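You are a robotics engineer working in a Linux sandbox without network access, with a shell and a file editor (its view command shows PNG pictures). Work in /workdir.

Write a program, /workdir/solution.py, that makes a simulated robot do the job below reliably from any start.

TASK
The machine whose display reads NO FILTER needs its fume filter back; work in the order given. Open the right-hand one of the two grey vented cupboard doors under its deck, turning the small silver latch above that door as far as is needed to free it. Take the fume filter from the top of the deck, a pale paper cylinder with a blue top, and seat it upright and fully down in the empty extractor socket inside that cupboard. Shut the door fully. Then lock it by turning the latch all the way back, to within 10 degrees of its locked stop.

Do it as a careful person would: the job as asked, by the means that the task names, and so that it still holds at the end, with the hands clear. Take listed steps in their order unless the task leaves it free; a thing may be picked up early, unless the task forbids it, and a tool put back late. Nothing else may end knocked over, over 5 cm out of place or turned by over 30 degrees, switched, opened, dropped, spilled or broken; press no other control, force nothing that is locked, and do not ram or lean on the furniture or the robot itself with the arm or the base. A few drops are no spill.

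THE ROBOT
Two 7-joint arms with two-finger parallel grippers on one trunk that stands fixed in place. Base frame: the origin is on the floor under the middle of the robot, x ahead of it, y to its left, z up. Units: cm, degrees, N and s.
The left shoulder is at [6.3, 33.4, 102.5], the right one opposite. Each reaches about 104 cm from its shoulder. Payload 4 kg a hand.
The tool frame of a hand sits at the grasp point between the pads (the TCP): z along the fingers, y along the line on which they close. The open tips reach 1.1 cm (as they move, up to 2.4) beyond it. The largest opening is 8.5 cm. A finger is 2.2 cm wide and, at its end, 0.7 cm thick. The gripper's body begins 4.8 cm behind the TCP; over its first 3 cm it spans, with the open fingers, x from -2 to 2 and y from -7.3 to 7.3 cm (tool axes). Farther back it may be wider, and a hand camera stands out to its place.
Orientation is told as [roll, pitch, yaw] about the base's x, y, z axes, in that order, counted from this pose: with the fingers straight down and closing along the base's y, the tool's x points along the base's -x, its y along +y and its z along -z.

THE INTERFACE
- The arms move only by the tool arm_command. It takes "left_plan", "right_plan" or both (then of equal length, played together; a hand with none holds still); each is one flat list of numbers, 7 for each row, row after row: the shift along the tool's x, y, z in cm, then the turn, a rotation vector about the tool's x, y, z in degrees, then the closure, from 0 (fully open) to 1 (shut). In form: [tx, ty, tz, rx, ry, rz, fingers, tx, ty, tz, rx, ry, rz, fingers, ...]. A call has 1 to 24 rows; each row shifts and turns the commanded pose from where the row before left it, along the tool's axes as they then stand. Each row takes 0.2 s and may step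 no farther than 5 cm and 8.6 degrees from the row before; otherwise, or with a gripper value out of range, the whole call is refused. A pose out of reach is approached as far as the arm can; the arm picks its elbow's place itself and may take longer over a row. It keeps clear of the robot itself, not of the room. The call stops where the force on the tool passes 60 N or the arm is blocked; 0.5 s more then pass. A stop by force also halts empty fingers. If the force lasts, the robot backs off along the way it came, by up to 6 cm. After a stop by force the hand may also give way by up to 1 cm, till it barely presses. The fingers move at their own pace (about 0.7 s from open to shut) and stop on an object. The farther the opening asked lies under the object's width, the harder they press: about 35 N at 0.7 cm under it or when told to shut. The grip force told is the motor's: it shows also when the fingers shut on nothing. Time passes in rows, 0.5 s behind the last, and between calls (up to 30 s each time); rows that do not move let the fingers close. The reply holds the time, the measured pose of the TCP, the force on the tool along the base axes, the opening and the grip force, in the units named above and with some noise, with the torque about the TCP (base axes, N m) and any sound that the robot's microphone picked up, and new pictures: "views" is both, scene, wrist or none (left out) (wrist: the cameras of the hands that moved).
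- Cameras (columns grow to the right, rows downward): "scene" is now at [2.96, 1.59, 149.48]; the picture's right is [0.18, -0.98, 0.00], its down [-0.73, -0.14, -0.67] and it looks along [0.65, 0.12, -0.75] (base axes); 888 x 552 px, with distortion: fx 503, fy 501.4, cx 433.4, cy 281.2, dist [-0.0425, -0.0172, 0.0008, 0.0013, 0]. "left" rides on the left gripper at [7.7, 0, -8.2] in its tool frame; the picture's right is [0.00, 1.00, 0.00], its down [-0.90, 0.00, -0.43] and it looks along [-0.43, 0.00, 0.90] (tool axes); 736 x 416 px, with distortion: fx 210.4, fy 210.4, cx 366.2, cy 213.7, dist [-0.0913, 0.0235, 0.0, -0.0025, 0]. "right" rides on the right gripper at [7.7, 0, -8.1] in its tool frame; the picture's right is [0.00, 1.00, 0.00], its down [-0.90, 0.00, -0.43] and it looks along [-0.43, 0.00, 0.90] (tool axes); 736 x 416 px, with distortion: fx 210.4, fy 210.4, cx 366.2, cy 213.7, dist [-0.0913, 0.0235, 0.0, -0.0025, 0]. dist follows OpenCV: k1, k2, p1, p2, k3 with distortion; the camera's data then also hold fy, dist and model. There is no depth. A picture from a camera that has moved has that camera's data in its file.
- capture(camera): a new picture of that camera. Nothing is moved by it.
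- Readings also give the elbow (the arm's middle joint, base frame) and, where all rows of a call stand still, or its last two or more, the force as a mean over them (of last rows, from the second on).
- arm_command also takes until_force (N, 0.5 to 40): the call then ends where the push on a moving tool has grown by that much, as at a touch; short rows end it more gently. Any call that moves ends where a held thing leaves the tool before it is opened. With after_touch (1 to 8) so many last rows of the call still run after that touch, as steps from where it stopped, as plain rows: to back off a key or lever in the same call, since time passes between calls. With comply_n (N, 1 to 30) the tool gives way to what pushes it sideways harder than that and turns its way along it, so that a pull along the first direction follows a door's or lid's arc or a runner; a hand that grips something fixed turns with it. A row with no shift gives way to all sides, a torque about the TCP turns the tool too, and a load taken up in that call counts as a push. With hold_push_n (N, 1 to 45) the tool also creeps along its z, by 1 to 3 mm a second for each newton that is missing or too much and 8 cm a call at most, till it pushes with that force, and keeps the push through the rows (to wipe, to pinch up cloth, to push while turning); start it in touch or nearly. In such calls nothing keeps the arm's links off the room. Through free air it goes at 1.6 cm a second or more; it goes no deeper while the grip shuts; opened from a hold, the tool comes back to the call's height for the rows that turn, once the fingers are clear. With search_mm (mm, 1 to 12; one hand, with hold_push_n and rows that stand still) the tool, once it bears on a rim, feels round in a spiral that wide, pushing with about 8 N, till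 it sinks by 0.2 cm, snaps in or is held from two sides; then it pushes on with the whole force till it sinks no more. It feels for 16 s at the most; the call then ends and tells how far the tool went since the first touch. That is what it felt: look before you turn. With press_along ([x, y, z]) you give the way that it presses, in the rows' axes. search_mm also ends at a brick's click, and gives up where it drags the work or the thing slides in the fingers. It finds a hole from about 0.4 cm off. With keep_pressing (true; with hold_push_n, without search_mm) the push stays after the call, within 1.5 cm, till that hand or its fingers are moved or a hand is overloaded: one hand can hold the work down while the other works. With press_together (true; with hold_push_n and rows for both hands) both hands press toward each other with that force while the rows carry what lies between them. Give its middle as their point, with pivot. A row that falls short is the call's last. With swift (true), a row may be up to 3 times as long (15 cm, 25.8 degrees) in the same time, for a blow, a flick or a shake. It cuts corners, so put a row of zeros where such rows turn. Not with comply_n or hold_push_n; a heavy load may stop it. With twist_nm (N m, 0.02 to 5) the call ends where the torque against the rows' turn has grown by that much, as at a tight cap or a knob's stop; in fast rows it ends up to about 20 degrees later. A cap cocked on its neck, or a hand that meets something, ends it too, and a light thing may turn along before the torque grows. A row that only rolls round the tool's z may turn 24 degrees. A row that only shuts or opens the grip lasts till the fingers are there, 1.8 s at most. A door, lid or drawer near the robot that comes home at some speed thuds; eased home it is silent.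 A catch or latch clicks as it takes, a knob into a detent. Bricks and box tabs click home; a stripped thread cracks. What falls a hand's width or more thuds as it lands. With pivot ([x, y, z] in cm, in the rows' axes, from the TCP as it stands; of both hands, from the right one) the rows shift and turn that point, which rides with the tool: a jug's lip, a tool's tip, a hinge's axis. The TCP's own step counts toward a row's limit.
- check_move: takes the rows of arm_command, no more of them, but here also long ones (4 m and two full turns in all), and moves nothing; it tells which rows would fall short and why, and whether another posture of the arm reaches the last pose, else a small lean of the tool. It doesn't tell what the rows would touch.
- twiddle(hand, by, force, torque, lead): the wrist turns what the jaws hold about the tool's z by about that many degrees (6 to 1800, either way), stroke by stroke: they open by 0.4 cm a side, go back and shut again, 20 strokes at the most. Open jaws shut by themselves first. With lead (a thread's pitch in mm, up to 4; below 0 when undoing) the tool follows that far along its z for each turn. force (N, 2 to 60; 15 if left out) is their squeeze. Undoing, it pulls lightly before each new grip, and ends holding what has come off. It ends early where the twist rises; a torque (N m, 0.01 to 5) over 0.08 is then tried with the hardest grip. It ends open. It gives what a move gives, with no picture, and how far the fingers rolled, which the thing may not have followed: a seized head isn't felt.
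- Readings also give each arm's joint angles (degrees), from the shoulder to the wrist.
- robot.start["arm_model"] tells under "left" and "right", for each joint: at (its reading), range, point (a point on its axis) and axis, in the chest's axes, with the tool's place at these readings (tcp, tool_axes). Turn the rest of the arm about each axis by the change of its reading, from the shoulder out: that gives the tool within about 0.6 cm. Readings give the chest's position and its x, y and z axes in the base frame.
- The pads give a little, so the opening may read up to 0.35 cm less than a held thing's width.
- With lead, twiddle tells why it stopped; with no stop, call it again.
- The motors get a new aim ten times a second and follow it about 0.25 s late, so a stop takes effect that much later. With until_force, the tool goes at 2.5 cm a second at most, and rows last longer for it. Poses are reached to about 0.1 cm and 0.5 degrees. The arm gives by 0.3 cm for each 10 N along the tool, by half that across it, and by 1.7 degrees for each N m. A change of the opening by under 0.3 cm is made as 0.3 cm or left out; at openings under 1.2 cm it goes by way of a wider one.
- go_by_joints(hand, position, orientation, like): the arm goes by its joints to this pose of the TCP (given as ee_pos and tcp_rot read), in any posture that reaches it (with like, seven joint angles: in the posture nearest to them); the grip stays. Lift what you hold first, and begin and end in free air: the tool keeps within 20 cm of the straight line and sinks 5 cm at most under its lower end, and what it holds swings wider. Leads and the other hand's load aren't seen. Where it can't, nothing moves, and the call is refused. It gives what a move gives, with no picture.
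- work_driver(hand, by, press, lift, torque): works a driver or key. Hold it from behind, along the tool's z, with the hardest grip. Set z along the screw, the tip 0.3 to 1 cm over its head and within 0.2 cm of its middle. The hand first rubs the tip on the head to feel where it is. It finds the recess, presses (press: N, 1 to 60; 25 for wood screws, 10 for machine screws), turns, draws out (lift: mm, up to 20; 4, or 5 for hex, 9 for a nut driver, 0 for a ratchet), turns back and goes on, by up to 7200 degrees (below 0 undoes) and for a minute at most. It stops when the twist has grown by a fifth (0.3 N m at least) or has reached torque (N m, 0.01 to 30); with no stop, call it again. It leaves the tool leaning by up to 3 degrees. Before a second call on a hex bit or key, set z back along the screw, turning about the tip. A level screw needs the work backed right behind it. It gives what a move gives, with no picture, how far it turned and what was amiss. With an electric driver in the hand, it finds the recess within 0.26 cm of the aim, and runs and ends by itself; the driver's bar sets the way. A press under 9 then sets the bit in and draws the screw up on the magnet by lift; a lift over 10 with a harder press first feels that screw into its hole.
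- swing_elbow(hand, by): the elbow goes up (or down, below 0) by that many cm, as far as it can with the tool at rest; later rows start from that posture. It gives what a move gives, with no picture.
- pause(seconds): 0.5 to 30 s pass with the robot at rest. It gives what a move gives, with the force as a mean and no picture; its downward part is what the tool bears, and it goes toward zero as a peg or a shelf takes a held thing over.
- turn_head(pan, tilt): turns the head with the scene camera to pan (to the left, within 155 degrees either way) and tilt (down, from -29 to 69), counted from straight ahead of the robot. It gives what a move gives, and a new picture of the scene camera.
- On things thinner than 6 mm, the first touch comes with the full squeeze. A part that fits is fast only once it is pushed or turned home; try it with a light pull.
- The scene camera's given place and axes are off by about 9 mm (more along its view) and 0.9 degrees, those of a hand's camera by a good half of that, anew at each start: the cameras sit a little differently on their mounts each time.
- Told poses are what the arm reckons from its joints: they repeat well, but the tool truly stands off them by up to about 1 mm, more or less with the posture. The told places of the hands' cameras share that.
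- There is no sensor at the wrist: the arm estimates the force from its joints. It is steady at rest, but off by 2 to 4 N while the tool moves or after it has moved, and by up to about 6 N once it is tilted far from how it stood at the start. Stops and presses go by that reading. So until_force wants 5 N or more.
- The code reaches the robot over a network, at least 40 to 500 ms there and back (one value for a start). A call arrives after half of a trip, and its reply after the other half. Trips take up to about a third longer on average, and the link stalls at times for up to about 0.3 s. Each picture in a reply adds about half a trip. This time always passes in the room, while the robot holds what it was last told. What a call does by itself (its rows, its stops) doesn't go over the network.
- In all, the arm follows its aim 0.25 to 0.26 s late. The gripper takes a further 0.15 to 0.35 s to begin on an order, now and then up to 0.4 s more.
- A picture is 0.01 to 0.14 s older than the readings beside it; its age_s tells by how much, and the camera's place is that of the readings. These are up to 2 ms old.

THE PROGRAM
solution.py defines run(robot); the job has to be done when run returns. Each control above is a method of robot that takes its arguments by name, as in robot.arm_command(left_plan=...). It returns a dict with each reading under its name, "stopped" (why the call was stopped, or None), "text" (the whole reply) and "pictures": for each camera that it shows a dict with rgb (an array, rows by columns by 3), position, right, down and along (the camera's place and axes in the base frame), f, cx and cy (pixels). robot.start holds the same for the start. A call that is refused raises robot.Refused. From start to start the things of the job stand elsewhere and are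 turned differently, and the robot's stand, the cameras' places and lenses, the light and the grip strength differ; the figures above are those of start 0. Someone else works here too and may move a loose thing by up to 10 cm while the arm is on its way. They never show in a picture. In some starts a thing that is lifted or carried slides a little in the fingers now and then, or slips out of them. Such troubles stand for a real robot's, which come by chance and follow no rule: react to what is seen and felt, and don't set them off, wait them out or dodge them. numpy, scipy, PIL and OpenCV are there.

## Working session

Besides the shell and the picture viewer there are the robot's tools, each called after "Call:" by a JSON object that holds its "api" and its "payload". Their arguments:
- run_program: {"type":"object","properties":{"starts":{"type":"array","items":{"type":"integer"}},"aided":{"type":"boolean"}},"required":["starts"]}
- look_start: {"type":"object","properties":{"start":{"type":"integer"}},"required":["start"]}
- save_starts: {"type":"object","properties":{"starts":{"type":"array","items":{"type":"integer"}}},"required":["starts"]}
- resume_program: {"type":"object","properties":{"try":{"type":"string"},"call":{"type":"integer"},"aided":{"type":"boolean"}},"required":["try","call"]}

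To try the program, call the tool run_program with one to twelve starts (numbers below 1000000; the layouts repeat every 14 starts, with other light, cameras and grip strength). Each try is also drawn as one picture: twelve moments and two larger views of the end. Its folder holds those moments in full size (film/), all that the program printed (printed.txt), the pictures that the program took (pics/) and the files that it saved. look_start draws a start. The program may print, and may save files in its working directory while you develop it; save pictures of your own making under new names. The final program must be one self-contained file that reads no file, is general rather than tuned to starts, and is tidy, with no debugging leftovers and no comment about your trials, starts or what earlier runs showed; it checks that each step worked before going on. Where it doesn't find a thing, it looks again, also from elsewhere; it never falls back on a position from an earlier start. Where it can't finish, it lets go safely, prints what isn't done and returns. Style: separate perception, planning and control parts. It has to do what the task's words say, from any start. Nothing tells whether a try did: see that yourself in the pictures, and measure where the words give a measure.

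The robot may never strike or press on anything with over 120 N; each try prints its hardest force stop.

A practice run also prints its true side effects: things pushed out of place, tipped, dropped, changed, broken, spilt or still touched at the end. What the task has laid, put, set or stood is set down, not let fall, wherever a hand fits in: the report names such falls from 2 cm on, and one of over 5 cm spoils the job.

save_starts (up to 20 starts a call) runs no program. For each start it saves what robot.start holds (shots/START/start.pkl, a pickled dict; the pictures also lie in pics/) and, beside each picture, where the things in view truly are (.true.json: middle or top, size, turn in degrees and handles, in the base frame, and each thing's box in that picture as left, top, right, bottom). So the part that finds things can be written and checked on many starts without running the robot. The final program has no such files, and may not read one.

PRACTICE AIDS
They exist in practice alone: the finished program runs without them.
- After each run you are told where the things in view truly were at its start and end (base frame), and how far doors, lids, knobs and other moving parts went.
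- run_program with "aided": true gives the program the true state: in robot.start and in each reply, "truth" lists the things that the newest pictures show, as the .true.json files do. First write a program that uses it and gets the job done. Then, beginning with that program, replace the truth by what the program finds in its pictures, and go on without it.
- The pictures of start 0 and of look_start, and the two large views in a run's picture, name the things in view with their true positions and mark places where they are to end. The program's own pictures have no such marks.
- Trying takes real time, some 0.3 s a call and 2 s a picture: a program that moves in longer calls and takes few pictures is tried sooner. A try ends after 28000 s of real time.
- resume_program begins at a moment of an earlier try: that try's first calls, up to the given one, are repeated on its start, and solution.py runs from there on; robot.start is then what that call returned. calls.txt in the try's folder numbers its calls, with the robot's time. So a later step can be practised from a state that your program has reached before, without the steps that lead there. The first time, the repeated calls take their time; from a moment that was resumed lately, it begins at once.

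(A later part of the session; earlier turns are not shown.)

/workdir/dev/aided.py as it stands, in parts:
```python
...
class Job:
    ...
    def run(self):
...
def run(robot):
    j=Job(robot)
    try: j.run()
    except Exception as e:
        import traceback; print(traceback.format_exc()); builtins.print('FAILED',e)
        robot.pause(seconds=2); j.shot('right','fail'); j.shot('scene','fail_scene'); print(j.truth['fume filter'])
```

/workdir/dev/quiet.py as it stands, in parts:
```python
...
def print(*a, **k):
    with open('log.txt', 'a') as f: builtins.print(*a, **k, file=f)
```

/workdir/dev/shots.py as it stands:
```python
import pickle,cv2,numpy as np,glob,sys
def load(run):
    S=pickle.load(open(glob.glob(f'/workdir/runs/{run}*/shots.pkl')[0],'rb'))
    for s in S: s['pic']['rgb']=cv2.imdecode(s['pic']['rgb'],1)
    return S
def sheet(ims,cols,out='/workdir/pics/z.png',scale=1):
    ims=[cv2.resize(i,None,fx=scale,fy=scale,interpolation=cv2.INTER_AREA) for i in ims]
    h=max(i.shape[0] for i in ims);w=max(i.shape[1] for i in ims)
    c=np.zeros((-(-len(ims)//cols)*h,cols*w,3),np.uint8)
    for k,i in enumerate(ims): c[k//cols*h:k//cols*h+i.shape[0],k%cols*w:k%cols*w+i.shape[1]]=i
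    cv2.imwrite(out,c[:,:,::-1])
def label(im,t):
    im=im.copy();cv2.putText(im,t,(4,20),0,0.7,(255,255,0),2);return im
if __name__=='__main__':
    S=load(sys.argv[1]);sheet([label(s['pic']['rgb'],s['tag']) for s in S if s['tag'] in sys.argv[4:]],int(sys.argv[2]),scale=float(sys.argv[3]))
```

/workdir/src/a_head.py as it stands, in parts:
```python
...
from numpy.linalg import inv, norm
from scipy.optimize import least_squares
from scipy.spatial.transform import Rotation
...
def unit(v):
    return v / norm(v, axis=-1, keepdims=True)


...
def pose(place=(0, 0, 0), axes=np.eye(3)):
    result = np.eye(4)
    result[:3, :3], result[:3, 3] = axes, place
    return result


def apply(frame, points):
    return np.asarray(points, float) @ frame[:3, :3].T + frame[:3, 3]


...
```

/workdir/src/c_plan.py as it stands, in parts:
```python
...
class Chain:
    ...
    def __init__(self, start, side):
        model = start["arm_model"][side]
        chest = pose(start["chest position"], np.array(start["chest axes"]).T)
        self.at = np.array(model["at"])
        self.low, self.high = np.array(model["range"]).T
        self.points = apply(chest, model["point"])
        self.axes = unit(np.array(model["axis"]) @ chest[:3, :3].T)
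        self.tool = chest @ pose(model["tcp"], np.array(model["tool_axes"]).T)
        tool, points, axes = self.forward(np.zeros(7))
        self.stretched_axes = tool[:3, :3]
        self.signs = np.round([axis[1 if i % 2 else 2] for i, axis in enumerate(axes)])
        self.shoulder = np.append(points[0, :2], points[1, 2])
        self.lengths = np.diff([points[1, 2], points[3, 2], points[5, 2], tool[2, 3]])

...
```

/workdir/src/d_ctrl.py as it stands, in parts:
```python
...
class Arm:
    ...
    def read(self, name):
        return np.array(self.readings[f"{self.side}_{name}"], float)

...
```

View /workdir/pics/z.png

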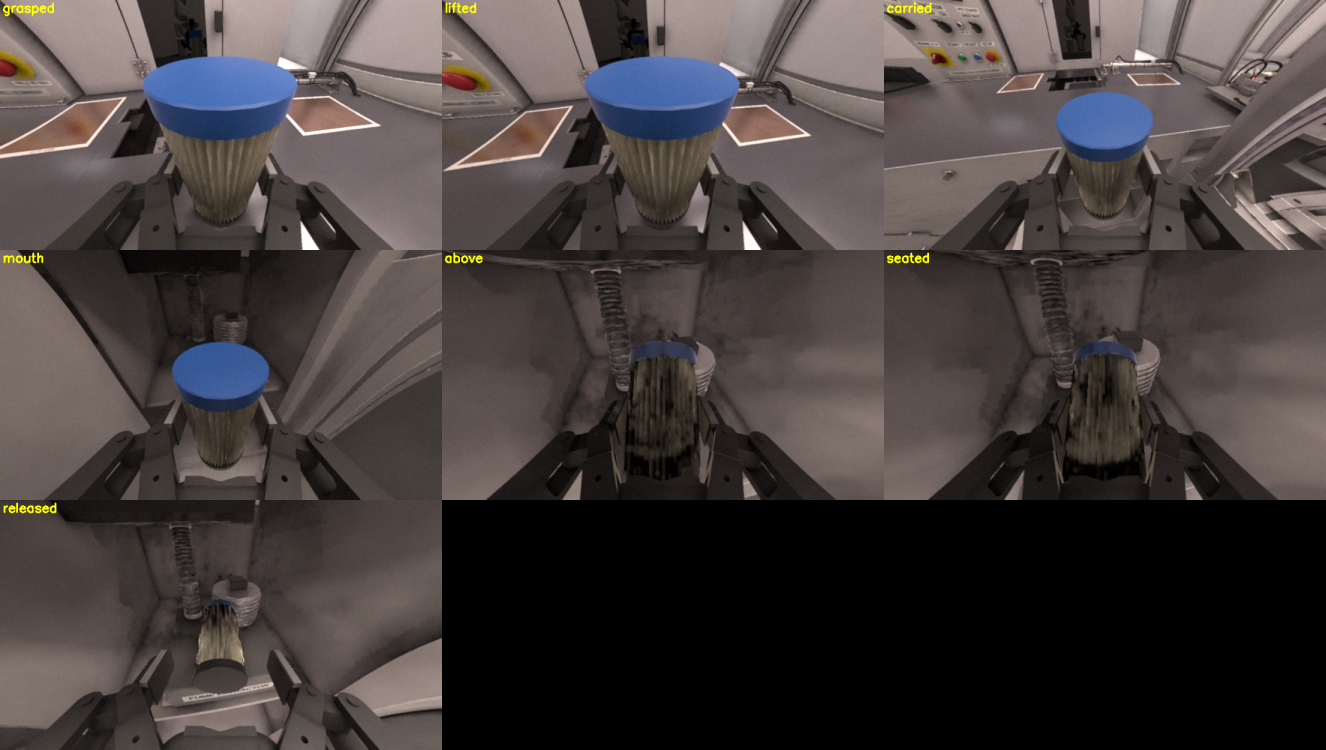

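```bash
cd /workdir; cat > src/b1_view.py <<'EOF'
# ======================================================================================
# Perception
# ======================================================================================

class View:
    """A picture with its camera. The correction is the camera's true pose in its told one."""

    def __init__(self, picture, correction=np.eye(4)):
        axes = np.column_stack([picture["right"], picture["down"], picture["along"]])
        self.pose = pose(picture["position"], Rotation.from_matrix(axes).as_matrix()) @ correction
        self.focal = np.array([picture["f"], picture.get("fy", picture["f"])])
        self.centre = np.array([picture["cx"], picture["cy"]])
        self.dist = np.array(picture.get("dist", np.zeros(5)), float)
        self.rgb = cv2.GaussianBlur(np.asarray(picture["rgb"], np.float32), (0, 0), 0.7)
        red, green, blue = np.moveaxis(np.log(self.rgb + 8), -1, 0)
        self.light = np.log(self.rgb.mean(-1) + 8)
        self.blue = blue - (red + green) / 2 - np.median(blue - (red + green) / 2)
        self.green = green - np.maximum(red, blue)

    @property
    def eye(self):
        return self.pose[:3, 3]

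    def project(self, points):
        local = (points - self.eye) @ self.pose[:3, :3]
        x, y = np.moveaxis(np.clip(local[..., :2] / np.maximum(local[..., 2:], 1e-3), -2.5, 2.5), -1, 0)
        k1, k2, p1, p2, k3 = self.dist
        r2 = x * x + y * y
        radial = np.maximum(1 + r2 * (k1 + r2 * (k2 + r2 * k3)), 0.75)
        bent = np.stack([x * radial + 2 * p1 * x * y + p2 * (r2 + 2 * x * x),
                         y * radial + p1 * (r2 + 2 * y * y) + 2 * p2 * x * y], -1)
        return bent * self.focal + self.centre

    def rays(self, pixels):
        flat = (np.asarray(pixels, float) - self.centre) / self.focal
        flat = cv2.undistortPoints(flat.reshape(-1, 1, 2), np.eye(3), self.dist).reshape(flat.shape)
        return unit(np.concatenate([flat, np.ones_like(flat[..., :1])], -1)) @ self.pose[:3, :3].T

    def at_height(self, pixels, height):
        rays = self.rays(pixels)
        return self.eye + rays * (height - self.eye[2]) / rays[..., 2:]

    def sample(self, channel, pixels):
        """A channel's values at these pixels; NaN outside the picture."""
        where = np.moveaxis(pixels[..., ::-1], -1, 0)
        return map_coordinates(getattr(self, channel), where, order=1, cval=np.nan)


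def line(start, end, count):
    return np.linspace(np.asarray(start, float), np.asarray(end, float), count)


def arc(radius, height, first, last, count):
    angles = np.radians(np.linspace(first, last, count))
    return np.column_stack([radius * np.cos(angles), radius * np.sin(angles), np.full(count, height)])


class Outline:
    """The edges of a thing in its own frame, each as (points, channel, sense).

    With sense 1 the channel's value is higher on the right of the edge, as it runs in the picture,
    with -1 on its left, and with 0 on either side.
    """

    def __init__(self, *edges):
        self.points = np.vstack([points for points, _, _ in edges])
        self.ahead = self.points + 0.01 * np.vstack([np.gradient(points, axis=0) for points, _, _ in edges])
        self.channels = np.concatenate([[channel] * len(points) for points, channel, _ in edges])
        self.senses = np.concatenate([[sense] * len(points) for points, _, sense in edges])

    def contrast(self, view, frames, offsets):
        """Pixels and normals of the edge points, and the contrast at those offsets along the normals."""
        def pixels_of(points):
            return view.project(points @ frames[..., :3, :3].swapaxes(-1, -2) + frames[..., None, :3, 3])

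        pixels = pixels_of(self.points)
        normals = unit(pixels_of(self.ahead) - pixels + 1e-9)[..., ::-1] * [-1, 1]
        spots = pixels[..., None, :] + normals[..., None, :] * np.reshape(offsets, (-1, 1))
        steps = np.zeros(spots.shape[:-1])
        for channel in set(self.channels):
            mine = self.channels == channel
            here, across = spots[..., mine, :, :], normals[..., mine, None, :]
            steps[..., mine, :] = view.sample(channel, here + across) - view.sample(channel, here - across)
        senses = self.senses[:, None]
        return pixels, normals, np.nan_to_num(np.where(senses == 0, np.abs(steps), senses * steps))

    def match(self, view, frames, faint=0.1):
        """How well the edges show, from about 0 to 1, with the thing at each of these frames."""
        return np.tanh(self.contrast(view, frames, [0.0])[2][..., 0] / faint).mean(-1)


def fit_outline(view, outline_at, frame_at, guess, spread, reaches=(4, 3, 2, 2)):
    """Refines the parameters of a thing's pose till its outline lies on the picture's edges.

    Returns them with the share of the outline that was found.
    """
    guess = values = np.array(guess, float)
    for reach in reaches:
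        outline = outline_at(frame_at(values))
        offsets = np.linspace(-reach, reach, 8 * reach + 1)
        pixels, normals, contrast = outline.contrast(view, frame_at(values), offsets)
        best = np.argmax(contrast * (1 - 0.3 * (offsets / reach) ** 2), 1)
        weights = np.tanh(np.maximum(contrast[np.arange(len(best)), best], 0) / 0.1)
        found = pixels + normals * offsets[best, None]

        def misses(trial):
            return np.sum((view.project(apply(frame_at(trial), outline.points)) - found) * normals, 1)

        def residuals(trial):
            return np.append(weights * misses(trial), (trial - guess) / spread)

        values = least_squares(residuals, values, loss="cauchy", f_scale=reach / 3, x_scale=spread).x
    return values, np.mean((np.abs(misses(values)) < 1) & (weights > 0.25))


EOF
sed -i 's/^from scipy.optimize import least_squares/from scipy.ndimage import map_coordinates\nfrom scipy.optimize import least_squares/' src/a_head.py
cat > dev/pv.py <<'EOF'
import sys,glob; sys.path.insert(0,'/workdir/dev')
from shots import *
exec(''.join(open(f).read() for f in ['/workdir/src/a_head.py']+sorted(glob.glob('/workdir/src/b*.py'))))
np.set_printoptions(precision=2,suppress=True,linewidth=200)
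RUNS=['008','009_start0','009_start1/','009_start4','009_start5','009_start10','009_start12']
def L(run):
    S=pickle.load(open(glob.glob(f'/workdir/runs/{run.rstrip("/")}'+('' if 'start' in run else '*')+'/shots.pkl')[0],'rb'))
    for s in S: s['pic']['rgb']=cv2.imdecode(s['pic']['rgb'],1)
    return {s['tag']:s for s in S}
def crop(view,pts,z=6,pad=12,gain=None,size=None):
    uv=view.project(pts); lo=np.maximum(uv.min(0)-pad,0).astype(int); hi=(uv.max(0)+pad).astype(int)
    if size is not None: lo=np.maximum(uv.mean(0)-np.array(size)/2,0).astype(int); hi=lo+size
    im=view.rgb[lo[1]:hi[1],lo[0]:hi[0]]
    im=np.clip(im*(gain or 120/im.mean()),0,255).astype(np.uint8)
    im=cv2.resize(im,None,fx=z,fy=z,interpolation=cv2.INTER_CUBIC)
    for a in uv: cv2.circle(im,tuple(((a-lo+.5)*z).astype(int)),1,(255,0,0),-1)
    return im
EOF
python3 - <<'EOF'
exec(open('/workdir/dev/pv.py').read())
ims=[]
for r in RUNS[:6]:
    s=L(r)['unlock_near'];v=View(s['pic']);print(r,s['opening'],s['pic']['f'],s['pic']['dist'],(inv(s['tool'])@v.pose)[:3,3],v.rgb.shape)
    w=s['opening']/2
    pts=np.vstack([line((x,y,1.1),(x,y,-2.65),8) for x in(1.1,-1.1) for y in(w,-w)]+[line((1.1,y,1.1),(-1.1,y,1.1),6) for y in (w,-w)]+[line((2,-2,-4.8),(2,2,-4.8),9)])
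    ims.append(crop(v,apply(s['tool'],pts),z=3,size=(270,150)))
sheet(ims,2)
EOF
```

```text
008 8.53 210.4 [-0.09  0.02  0.   -0.    0.  ] [ 7.71  0.   -8.09] (416, 736, 3)
009_start0 8.51 210.4 [-0.09  0.02  0.   -0.    0.  ] [ 7.69  0.01 -8.09] (416, 736, 3)
009_start1/ 8.51 210.4 [-0.09  0.02  0.   -0.    0.  ] [ 7.68  0.06 -8.18] (416, 736, 3)
009_start4 8.52 210.4 [-0.09  0.02  0.   -0.    0.  ] [ 7.7  -0.02 -8.08] (416, 736, 3)
009_start5 8.52 210.4 [-0.09  0.02  0.   -0.    0.  ] [ 7.7  -0.06 -8.16] (416, 736, 3)
009_start10 8.51 210.4 [-0.09  0.02  0.   -0.    0.  ] [ 7.72  0.03 -8.11] (416, 736, 3)
```

View /workdir/pics/z.png

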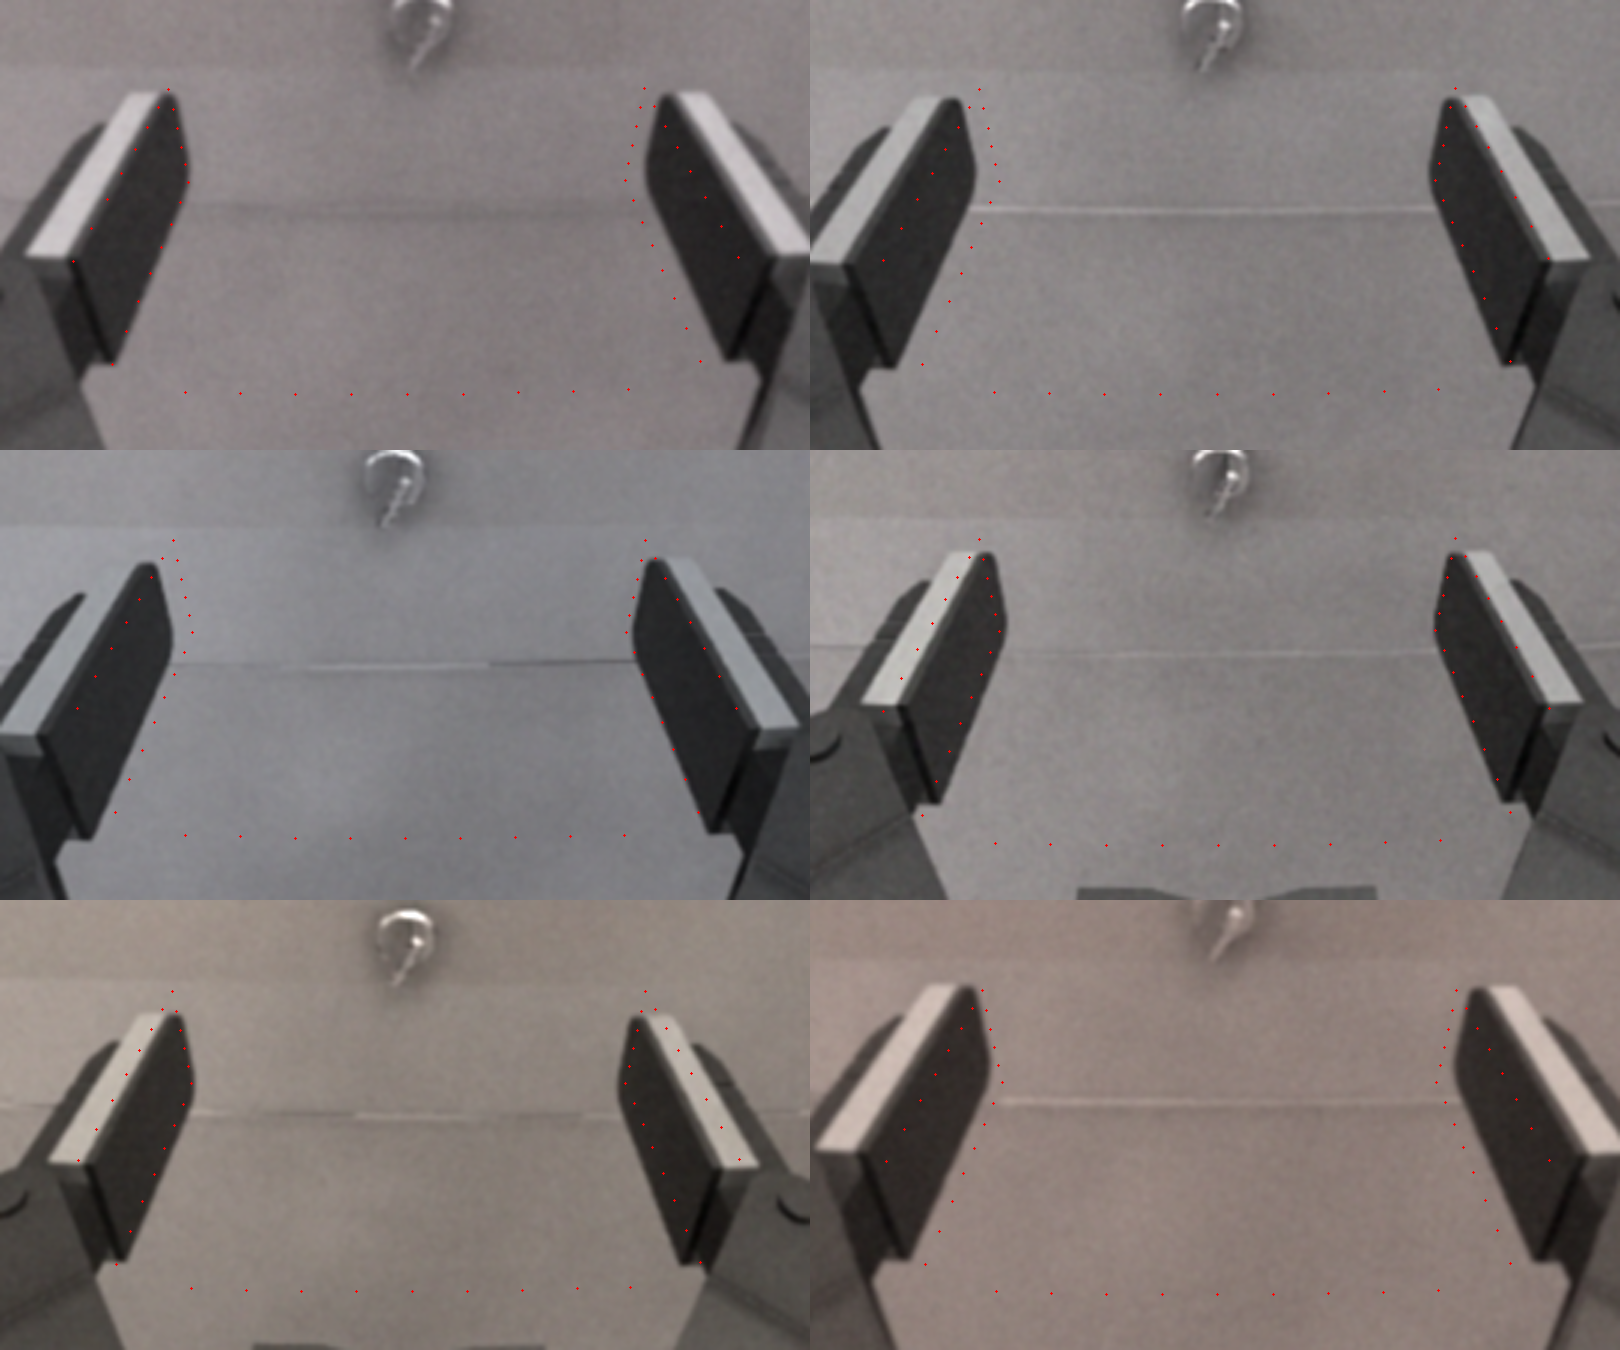

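```bash
cd /workdir; ls; ls src dev runs; wc -l src/*.py dev/*.py; cat src/a_head.py src/b1_view.py
```

```text
dev
pics
runs
shots
solution.py
src
start0
dev:
aided.py
core.py
e1.py
e2.py
e3.py
e4.py
e5.py
kin.py
lib.py
mont.py
plan.py
pv.py
quiet.py
shots.py

runs:
002_start0
003_start3
004_start3
005_start3
006_start3
007_start3
008_start8
009_start0
009_start1
009_start10
009_start12
009_start4
009_start5

src:
a_head.py
b1_view.py
c_plan.py
d_ctrl.py
   97 src/a_head.py
  115 src/b1_view.py
  200 src/c_plan.py
   99 src/d_ctrl.py
  133 dev/aided.py
  175 dev/core.py
   10 dev/e1.py
   21 dev/e2.py
   14 dev/e3.py
   15 dev/e4.py
   19 dev/e5.py
   37 dev/kin.py
   36 dev/lib.py
   12 dev/mont.py
   44 dev/plan.py
   17 dev/pv.py
    5 dev/quiet.py
   15 dev/shots.py
 1064 total
"""Put the fume filter back into the extractor socket of the machine, then shut and lock its cupboard.

Units are cm, degrees and N. Poses are 4x4 matrices. The machine frame has its origin on the floor
under the latch of the right-hand door, x to the right along the front, y into the machine, z up.
"""

import cv2
import numpy as np
from numpy.linalg import inv, norm
from scipy.ndimage import map_coordinates
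from scipy.optimize import least_squares
from scipy.spatial.transform import Rotation

# ======================================================================================
# Dimensions of the equipment, in the machine frame
# ======================================================================================

DECK_HEIGHT = 86.0
FRONT = -0.3                        # y of the front face and of the shut door
LATCH = np.array([0.0, FRONT, 82.4])
LATCH_LOCKED, LATCH_FREE = 0.0, 90.0  # the stops of its fin, clockwise from upright
HINGE = np.array([-22.1, -0.6, 0.0])
DOOR_WIDTH, DOOR_TOP = 37.1, 75.6
DOOR_FACES = (0.3, 1.9)             # outer and inner face, from the hinge's axis
HANDLE = np.array([32.8, -3.2, 50.0])  # middle of the bar, from the hinge
SOCKET_FLOOR, SOCKET_DEPTH = 51.5, 3.0
FILTER_RADIUS, FILTER_HEIGHT = 3.2, 14.0

TIP_REACH = 2.4                     # of the nearly shut fingers, beyond the grasp point
FULL_OPENING = 8.5


class Trouble(Exception):
    """A step did not work out."""


# ======================================================================================
# Geometry
# ======================================================================================

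X, Y, Z = np.eye(3)
TOOL_AT_REST = np.diag([-1.0, 1.0, -1.0])


def unit(v):
    return v / norm(v, axis=-1, keepdims=True)


def spin(vector):
    """Rotation matrix of a rotation vector in degrees."""
    return Rotation.from_rotvec(vector, degrees=True).as_matrix()


def turn(axis, degrees):
    return spin(np.multiply.outer(degrees, axis))


def rotvec(matrix):
    return Rotation.from_matrix(matrix).as_rotvec(degrees=True)


def pose(place=(0, 0, 0), axes=np.eye(3)):
    result = np.eye(4)
    result[:3, :3], result[:3, 3] = axes, place
    return result


def apply(frame, points):
    return np.asarray(points, float) @ frame[:3, :3].T + frame[:3, 3]


def aim(yaw, pitch, roll=0.0):
    """Tool axes with the fingers along y and the camera on top, turned right, down and clockwise."""
    return turn(Z, -yaw) @ turn(X, -pitch) @ np.column_stack([Z, X, Y]) @ turn(Z, roll)


def backed_off(tool, distance):
    return tool @ pose(-distance * Z)


def raised(tool, height):
    return pose(height * Z) @ tool


def between(start, goal, step, swing):
    """Poses from start (left out) straight to goal, at most step cm and swing degrees apart."""
    shift, twist = goal[:3, 3] - start[:3, 3], rotvec(start[:3, :3].T @ goal[:3, :3])
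    count = int(max(norm(shift) / step, norm(twist) / swing)) + 1
    return [pose(start[:3, 3] + s * shift, start[:3, :3] @ spin(s * twist))
            for s in np.arange(1, count + 1) / count]


def door_frame(angle):
    """Frame of the door, opened by that angle, in the machine frame."""
    return pose(HINGE, turn(Z, -angle))


# ======================================================================================
# Perception
# ======================================================================================

class View:
    """A picture with its camera. The correction is the camera's true pose in its told one."""

    def __init__(self, picture, correction=np.eye(4)):
        axes = np.column_stack([picture["right"], picture["down"], picture["along"]])
        self.pose = pose(picture["position"], Rotation.from_matrix(axes).as_matrix()) @ correction
        self.focal = np.array([picture["f"], picture.get("fy", picture["f"])])
        self.centre = np.array([picture["cx"], picture["cy"]])
        self.dist = np.array(picture.get("dist", np.zeros(5)), float)
        self.rgb = cv2.GaussianBlur(np.asarray(picture["rgb"], np.float32), (0, 0), 0.7)
        red, green, blue = np.moveaxis(np.log(self.rgb + 8), -1, 0)
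        self.light = np.log(self.rgb.mean(-1) + 8)
        self.blue = blue - (red + green) / 2 - np.median(blue - (red + green) / 2)
        self.green = green - np.maximum(red, blue)

    @property
    def eye(self):
        return self.pose[:3, 3]

    def project(self, points):
        local = (points - self.eye) @ self.pose[:3, :3]
        x, y = np.moveaxis(np.clip(local[..., :2] / np.maximum(local[..., 2:], 1e-3), -2.5, 2.5), -1, 0)
        k1, k2, p1, p2, k3 = self.dist
        r2 = x * x + y * y
        radial = np.maximum(1 + r2 * (k1 + r2 * (k2 + r2 * k3)), 0.75)
        bent = np.stack([x * radial + 2 * p1 * x * y + p2 * (r2 + 2 * x * x),
                         y * radial + p1 * (r2 + 2 * y * y) + 2 * p2 * x * y], -1)
        return bent * self.focal + self.centre

    def rays(self, pixels):
        flat = (np.asarray(pixels, float) - self.centre) / self.focal
        flat = cv2.undistortPoints(flat.reshape(-1, 1, 2), np.eye(3), self.dist).reshape(flat.shape)
        return unit(np.concatenate([flat, np.ones_like(flat[..., :1])], -1)) @ self.pose[:3, :3].T

    def at_height(self, pixels, height):
        rays = self.rays(pixels)
        return self.eye + rays * (height - self.eye[2]) / rays[..., 2:]

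    def sample(self, channel, pixels):
        """A channel's values at these pixels; NaN outside the picture."""
        where = np.moveaxis(pixels[..., ::-1], -1, 0)
        return map_coordinates(getattr(self, channel), where, order=1, cval=np.nan)


def line(start, end, count):
    return np.linspace(np.asarray(start, float), np.asarray(end, float), count)


def arc(radius, height, first, last, count):
    angles = np.radians(np.linspace(first, last, count))
    return np.column_stack([radius * np.cos(angles), radius * np.sin(angles), np.full(count, height)])


class Outline:
    """The edges of a thing in its own frame, each as (points, channel, sense).

    With sense 1 the channel's value is higher on the right of the edge, as it runs in the picture,
    with -1 on its left, and with 0 on either side.
    """

    def __init__(self, *edges):
        self.points = np.vstack([points for points, _, _ in edges])
        self.ahead = self.points + 0.01 * np.vstack([np.gradient(points, axis=0) for points, _, _ in edges])
        self.channels = np.concatenate([[channel] * len(points) for points, channel, _ in edges])
        self.senses = np.concatenate([[sense] * len(points) for points, _, sense in edges])

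    def contrast(self, view, frames, offsets):
        """Pixels and normals of the edge points, and the contrast at those offsets along the normals."""
        def pixels_of(points):
            return view.project(points @ frames[..., :3, :3].swapaxes(-1, -2) + frames[..., None, :3, 3])

        pixels = pixels_of(self.points)
        normals = unit(pixels_of(self.ahead) - pixels + 1e-9)[..., ::-1] * [-1, 1]
        spots = pixels[..., None, :] + normals[..., None, :] * np.reshape(offsets, (-1, 1))
        steps = np.zeros(spots.shape[:-1])
        for channel in set(self.channels):
            mine = self.channels == channel
            here, across = spots[..., mine, :, :], normals[..., mine, None, :]
            steps[..., mine, :] = view.sample(channel, here + across) - view.sample(channel, here - across)
        senses = self.senses[:, None]
        return pixels, normals, np.nan_to_num(np.where(senses == 0, np.abs(steps), senses * steps))

    def match(self, view, frames, faint=0.1):
        """How well the edges show, from about 0 to 1, with the thing at each of these frames."""
        return np.tanh(self.contrast(view, frames, [0.0])[2][..., 0] / faint).mean(-1)


def fit_outline(view, outline_at, frame_at, guess, spread, reaches=(4, 3, 2, 2)):
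    """Refines the parameters of a thing's pose till its outline lies on the picture's edges.

    Returns them with the share of the outline that was found.
    """
    guess = values = np.array(guess, float)
    for reach in reaches:
        outline = outline_at(frame_at(values))
        offsets = np.linspace(-reach, reach, 8 * reach + 1)
        pixels, normals, contrast = outline.contrast(view, frame_at(values), offsets)
        best = np.argmax(contrast * (1 - 0.3 * (offsets / reach) ** 2), 1)
        weights = np.tanh(np.maximum(contrast[np.arange(len(best)), best], 0) / 0.1)
        found = pixels + normals * offsets[best, None]

        def misses(trial):
            return np.sum((view.project(apply(frame_at(trial), outline.points)) - found) * normals, 1)

        def residuals(trial):
            return np.append(weights * misses(trial), (trial - guess) / spread)

        values = least_squares(residuals, values, loss="cauchy", f_scale=reach / 3, x_scale=spread).x
    return values, np.mean((np.abs(misses(values)) < 1) & (weights > 0.25))
```

```bash
cd /workdir; cat src/c_plan.py src/d_ctrl.py
```

```text
# ======================================================================================
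# Planning
# ======================================================================================

class Chain:
    """Kinematics of one arm. Joint angles may come stacked in arrays."""

    def __init__(self, start, side):
        model = start["arm_model"][side]
        chest = pose(start["chest position"], np.array(start["chest axes"]).T)
        self.at = np.array(model["at"])
        self.low, self.high = np.array(model["range"]).T
        self.points = apply(chest, model["point"])
        self.axes = unit(np.array(model["axis"]) @ chest[:3, :3].T)
        self.tool = chest @ pose(model["tcp"], np.array(model["tool_axes"]).T)
        tool, points, axes = self.forward(np.zeros(7))
        self.stretched_axes = tool[:3, :3]
        self.signs = np.round([axis[1 if i % 2 else 2] for i, axis in enumerate(axes)])
        self.shoulder = np.append(points[0, :2], points[1, 2])
        self.lengths = np.diff([points[1, 2], points[3, 2], points[5, 2], tool[2, 3]])

    def forward(self, joints):
        """The tool's pose, and a point on each joint's axis with that axis."""
        change = np.radians(joints - self.at)[..., None, None]
        stack = change.shape[:-3]
        rotation, shift = np.broadcast_to(np.eye(3), stack + (3, 3)), np.zeros(stack + (3,))
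        points, axes = [], []
        for i, (axis, point) in enumerate(zip(self.axes, self.points)):
            points.append(rotation @ point + shift)
            axes.append(rotation @ axis)
            cross, angle = np.cross(np.eye(3), axis), change[..., i, :, :]
            rotation = rotation @ (np.eye(3) + np.sin(angle) * cross + (1 - np.cos(angle)) * cross @ cross)
            shift = points[-1] - rotation @ point
        tool = np.tile(np.eye(4), stack + (1, 1))
        tool[..., :3, :3] = rotation @ self.tool[:3, :3]
        tool[..., :3, 3] = rotation @ self.tool[:3, 3] + shift
        return tool, np.stack(points, -2), np.stack(axes, -2)

    def settle(self, joints, goal, steps=6):
        """Joint angles that reach the goal with the least motion, and how far they miss it."""
        lever = 30.0
        for _ in range(steps):
            tool, points, axes = self.forward(joints)
            twist = np.radians(rotvec(goal[:3, :3] @ tool[..., :3, :3].swapaxes(-1, -2)))
            error = np.concatenate([goal[:3, 3] - tool[..., :3, 3], lever * twist], -1)
            rates = np.concatenate([np.cross(axes, tool[..., None, :3, 3] - points), lever * axes], -1)
            pull = np.linalg.solve(rates.swapaxes(-1, -2) @ rates + np.eye(6), error[..., None])
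            joints = joints + np.degrees(rates @ pull)[..., 0]
        return joints, norm(error, axis=-1)

    def postures(self, goal):
        """Postures that reach the goal, with the elbow's swing away from straight up for each."""
        upper, fore, hand = self.lengths
        wrist = goal[:3, 3] - hand * goal[:3, 2]
        reach = norm(wrist - self.shoulder)
        if not 20 < reach < upper + fore - 0.4:
            return np.zeros((0, 7)), np.zeros(0)
        line = (wrist - self.shoulder) / reach
        along = (upper ** 2 - fore ** 2 + reach ** 2) / (2 * reach)
        swings = np.arange(-70.0, 71.0, 10.0)
        out = np.sqrt(upper ** 2 - along ** 2) * unit(Z - line * line[2])
        elbow = self.shoulder + along * line + turn(line, swings) @ out
        links = unit(elbow - self.shoulder), unit(wrist - elbow)
        hinge = unit(np.cross(*links))
        first, second = (np.stack([np.cross(hinge, link), hinge, link], -1) for link in links)
        at_shoulder = Rotation.from_matrix(first).as_euler("ZYZ", degrees=True)
        at_elbow = np.degrees(np.arccos(np.sum(links[0] * links[1], 1)))
        rest = second.swapaxes(1, 2) @ goal[:3, :3] @ self.stretched_axes.T
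        at_wrist = Rotation.from_matrix(rest).as_euler("ZYZ", degrees=True)
        joints = np.vstack([np.column_stack([at_shoulder, at_elbow, angles])
                            for angles in (at_wrist, at_wrist * [1, -1, 1] + [180, 0, 180])])
        joints, miss = self.settle((joints * self.signs + 180) % 360 - 180, goal)
        good = (miss < 0.2) & (self.margin(joints) > 3)
        return joints[good], np.tile(swings, 2)[good]

    def trace(self, joints, poses):
        """The postures that the arm goes through along these poses, or None if it falls short."""
        track, tool = [joints], self.forward(joints)[0]
        for goal in poses:
            for tool in between(tool, goal, 2.0, 5.0):
                joints, miss = self.settle(joints, tool, 4)
                if miss > 0.3 or self.margin(joints) < 1:
                    return None
                track.append(joints)
        return np.array(track)

    def margin(self, joints):
        return np.minimum(joints - self.low, self.high - joints).min(-1)

    def balls(self, joints, opening, load=()):
        """Centres and radii of balls that cover the arm, the hand and its load."""
        tool, points, _ = self.forward(joints)
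        centres, radii = [], []
        for near, far, count, radius in ((1, 3, 7, 5.5), (3, 5, 6, 4.8), (5, 6, 4, 4.4)):
            for s in np.linspace(0, 1, count):
                centres.append((1 - s) * points[..., near, :] + s * points[..., far, :])
                radii.append(radius)
        hand = [(0, 0, -10, 4.2), (7.7, 0, -9, 2.2), *load]
        for side in (1, -1):
            hand += [(5, 3 * side, -15.5, 2.5), (0, 4.5 * side, -7, 2.5),
                     (0, (opening / 2 + 1.2) * side, -3, 2.0), (0, (opening / 2 + 0.4) * side, 0.5, 1.2)]
        hand = np.array(hand, float)
        placed = hand[:, :3] @ tool[..., :3, :3].swapaxes(-1, -2) + tool[..., None, :3, 3]
        return np.concatenate([np.stack(centres, -2), placed], -2), np.append(radii, hand[:, 3])


class Room:
    """What the arms have to keep clear of."""

    FIXED = np.array([
        [(-140, -0.5, 0), (44, 106, DECK_HEIGHT)],      # cabinet
        [(-72, 42, 86), (44, 106, 200)],                # control panel and laser housing
        [(-140, 23, 86), (-73, 50, 106)],               # racks
        [(16.5, -10.5, 0), (21.5, -6, 150)],            # guard posts, their rail and what they guard
        [(16.5, -70, 0), (21.5, -65, 150)],
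        [(16.5, -70, 75), (21.5, -6, 82)],
        [(20, -70, 0), (100, -2, 150)],
        [(28, -2, 0), (100, 50, 150)]], float)
    DOOR = np.array([
        [(0, 0, 10), (DOOR_WIDTH + 0.5, 2.2, DOOR_TOP)],
        [(32, -4, 42), (34, 0, 58)],                    # handle
        [(20, 2, 72), (24, 5, 79)]], float)             # the latch's keeper
    TRUNK = np.array([                                  # the robot's own, in the base frame
        [(-8, -39, 83), (12.5, 39, 89.7)],
        [(-12, -8, 0), (6, 8, 165)],
        [(-15, -45, 0), (17, 45, 75)]], float)

    def __init__(self, machine):
        self.machine = machine
        self.door_angle = 0.0
        self.loose = np.zeros((0, 4))                   # balls: centre in the base frame and radius

    def clearance(self, centres, radii, others):
        """Least gap between an arm's balls and the room, the trunk and the other arm's balls."""
        def gap(points, sizes, boxes):
            outside = np.maximum(boxes[:, 0] - points[..., None, :], points[..., None, :] - boxes[:, 1])
            distance = norm(np.maximum(outside, 0), axis=-1) + np.minimum(outside.max(-1), 0)
            return (distance.min(-1) - sizes).min(-1)

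        local = apply(inv(self.machine), centres)
        balls = np.vstack([self.loose, others])
        apart = norm(centres[..., None, :] - balls[:, :3], axis=-1) - balls[:, 3]
        return np.min([gap(local, radii, self.FIXED),
                       gap(apply(inv(door_frame(self.door_angle)), local), radii, self.DOOR),
                       gap(centres[..., 2:, :], radii[2:], self.TRUNK),
                       (apart.min(-1) - radii).min(-1)], 0)


def choose_posture(chain, clearance, approach, then=()):
    """The best posture for a pose, such that the arm can go on through the poses that follow.

    Returns its cost and joint angles, or None.
    """
    joints, swings = chain.postures(approach)
    if not len(joints):
        return None
    gaps = clearance(joints)
    costs = (0.1 * np.abs(swings) + 0.05 * np.abs(joints[:, 4]) + np.maximum(7 - gaps, 0) ** 2
             + 0.1 * np.maximum(15 - chain.margin(joints), 0) ** 2)
    for k in np.argsort(costs)[:6]:
        if gaps[k] > 1 and chain.trace(joints[k], then) is not None:
            return costs[k], joints[k]
    return None


def plan_route(chain, clearance, start, goal):
    """Postures to pass through, with straight joint motion between them, and the least gap on the way."""
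    share = np.linspace(0, 1, 13)[1:, None]
    way = np.linspace(0, 1, 3 * len(share) + 1)[1:]
    wanted = np.min([np.full_like(way, 5.0), clearance(start) + 12 * way - 0.5,
                     clearance(goal) + 12 * (1 - way) - 0.5], 0)

    def rate(vias):
        ends = np.ones((len(vias), 1, 1))
        corners = np.concatenate([ends * start, vias, ends * goal], 1)
        track = corners[:, :-1, None] * (1 - share) + corners[:, 1:, None] * share
        gaps = clearance(track.reshape(len(vias), -1, 7))
        lack = np.sum(np.maximum(wanted - gaps, 0) ** 2, 1)
        return norm(np.diff(corners, axis=1), axis=-1).sum(1) + 10 * lack, lack, gaps.min(1)

    straight = np.linspace(start, goal, 4)[1:-1]
    cost, lack, least = (value[0] for value in rate(straight[None]))
    if lack == 0:
        return [goal], least
    best = (cost, [goal], least)
    random = np.random.default_rng(0)
    for width in (20.0, 35.0, 55.0):
        mean, spread = straight, np.full((2, 7), width)
        for _ in range(14):
            vias = np.clip(mean + spread * random.standard_normal((100, 2, 7)), chain.low + 8, chain.high - 8)
            costs, lacks, gaps = rate(vias)
            top = np.argsort(costs)[:12]
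            mean, spread = vias[top].mean(0), 0.3 * spread + 0.7 * vias[top].std(0)
            if costs[top[0]] < best[0]:
                best, lack = (costs[top[0]], [*vias[top[0]], goal], gaps[top[0]]), lacks[top[0]]
        if lack < 4:
            break
    return best[1:]


# ======================================================================================
# Control
# ======================================================================================

class Arm:
    """Moves one arm. The readings are shared between the arms."""

    ROWS_PER_CALL = 24

    def __init__(self, robot, side, readings):
        self.robot, self.side, self.readings = robot, side, readings
        self.chain = Chain(robot.start, side)
        self.closure = 1 - min(self.opening / FULL_OPENING, 1)
        self.load = ()              # balls that cover what the hand holds, in the tool frame

    def read(self, name):
        return np.array(self.readings[f"{self.side}_{name}"], float)

    @property
    def joints(self):
        return self.read("joint angles")

    @property
    def opening(self):
        return float(self.read("opening"))

    @property
    def tool(self):
        turned = Rotation.from_euler("xyz", self.read("tcp_rot"), degrees=True).as_matrix()
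        return pose(self.read("ee_pos"), turned @ TOOL_AT_REST)

    def follow(self, poses, step=2.5, swing=6.0, rest=0, **options):
        """Goes straight from pose to pose. Returns whether it got to the end without a stop."""
        rows, tool = [], self.tool
        for goal in poses:
            for ahead in between(tool, goal, step, swing):
                change = inv(tool) @ ahead
                rows.append([*change[:3, 3], *rotvec(change[:3, :3]), self.closure])
                tool = ahead
        rows += [[0.0] * 6 + [self.closure]] * rest
        for first in range(0, len(rows), self.ROWS_PER_CALL):
            plan = np.ravel(rows[first:first + self.ROWS_PER_CALL]).tolist()
            reply = self.robot.arm_command(**{f"{self.side}_plan": plan}, **options)
            self.readings.update(reply)
            trace(self, reply, tool, len(rows))  # DEV
            if reply["stopped"]:
                return False
        return norm(self.tool[:3, 3] - tool[:3, 3]) < 2.0

    def move(self, poses, **options):
        """Like follow, where nothing should be met on the way."""
        if not self.follow(poses, **options):
            raise Trouble(f"the {self.side} arm was held up: {self.readings['stopped'] or 'out of reach'}")

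    def touch(self, poses, force, step=0.25):
        """Creeps on until the tool meets something. Returns whether it did."""
        self.follow(poses, step=step, swing=1.0, until_force=force)
        return bool(self.readings["stopped"])

    def set_opening(self, width):
        self.closure = 1 - width / FULL_OPENING
        self.follow([], rest=4)

    def go_through(self, postures):
        """Goes by the joints, in legs that are short enough for the tool to keep near a straight line."""
        for goal in postures:
            start = self.joints
            for count in range(1, 9):
                legs = np.linspace(start, goal, count + 1)
                curve = self.chain.forward(np.linspace(legs[:-1], legs[1:], 9))[0][..., :3, 3]
                sag = np.minimum(curve[0, :, 2], curve[-1, :, 2]) - curve[..., 2]
                if norm(curve - np.linspace(curve[0], curve[-1], 9), axis=-1).max() < 8 and sag.max() < 3:
                    break
            for posture in legs[1:]:
                self.go_to_posture(posture)

    def go_to_posture(self, posture):
        tool = self.chain.forward(posture)[0]
        angles = Rotation.from_matrix(tool[:3, :3] @ TOOL_AT_REST).as_euler("xyz", degrees=True)
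        try:
            reply = self.robot.go_by_joints(hand=self.side, position=tool[:3, 3].tolist(),
                                            orientation=angles.tolist(), like=posture.tolist())
        except self.robot.Refused:
            print("REFUSED", posture)  # DEV
            self.move(self.chain.forward(np.linspace(self.joints, posture, 9)[1:])[0])
            return
        self.readings.update(reply)
        print("  joints t", reply["time"], posture.round(), "off", np.abs(self.joints - posture).max().round(1))  # DEV
        if reply["stopped"]:
            raise Trouble(f"the {self.side} arm was held up: {reply['stopped']}")


def trace(arm, reply, tool, count):  # DEV
    np.set_printoptions(precision=2, suppress=True, linewidth=250)  # DEV
    e = inv(tool) @ arm.tool  # DEV
    extra = [l for l in reply["text"].split("\n") if not l.startswith(("left_", "right_", "chest", "head", "time", "stopped", "right joints", "left joints", "truth"))]  # DEV
    print("  rows", count, "t", reply["time"], "err", e[:3, 3], "q", arm.joints.round(), "F", arm.read("ft_force"), "open", arm.opening, arm.read("grip_force"), (reply["stopped"] or "")[:110], extra or "")  # DEV
```

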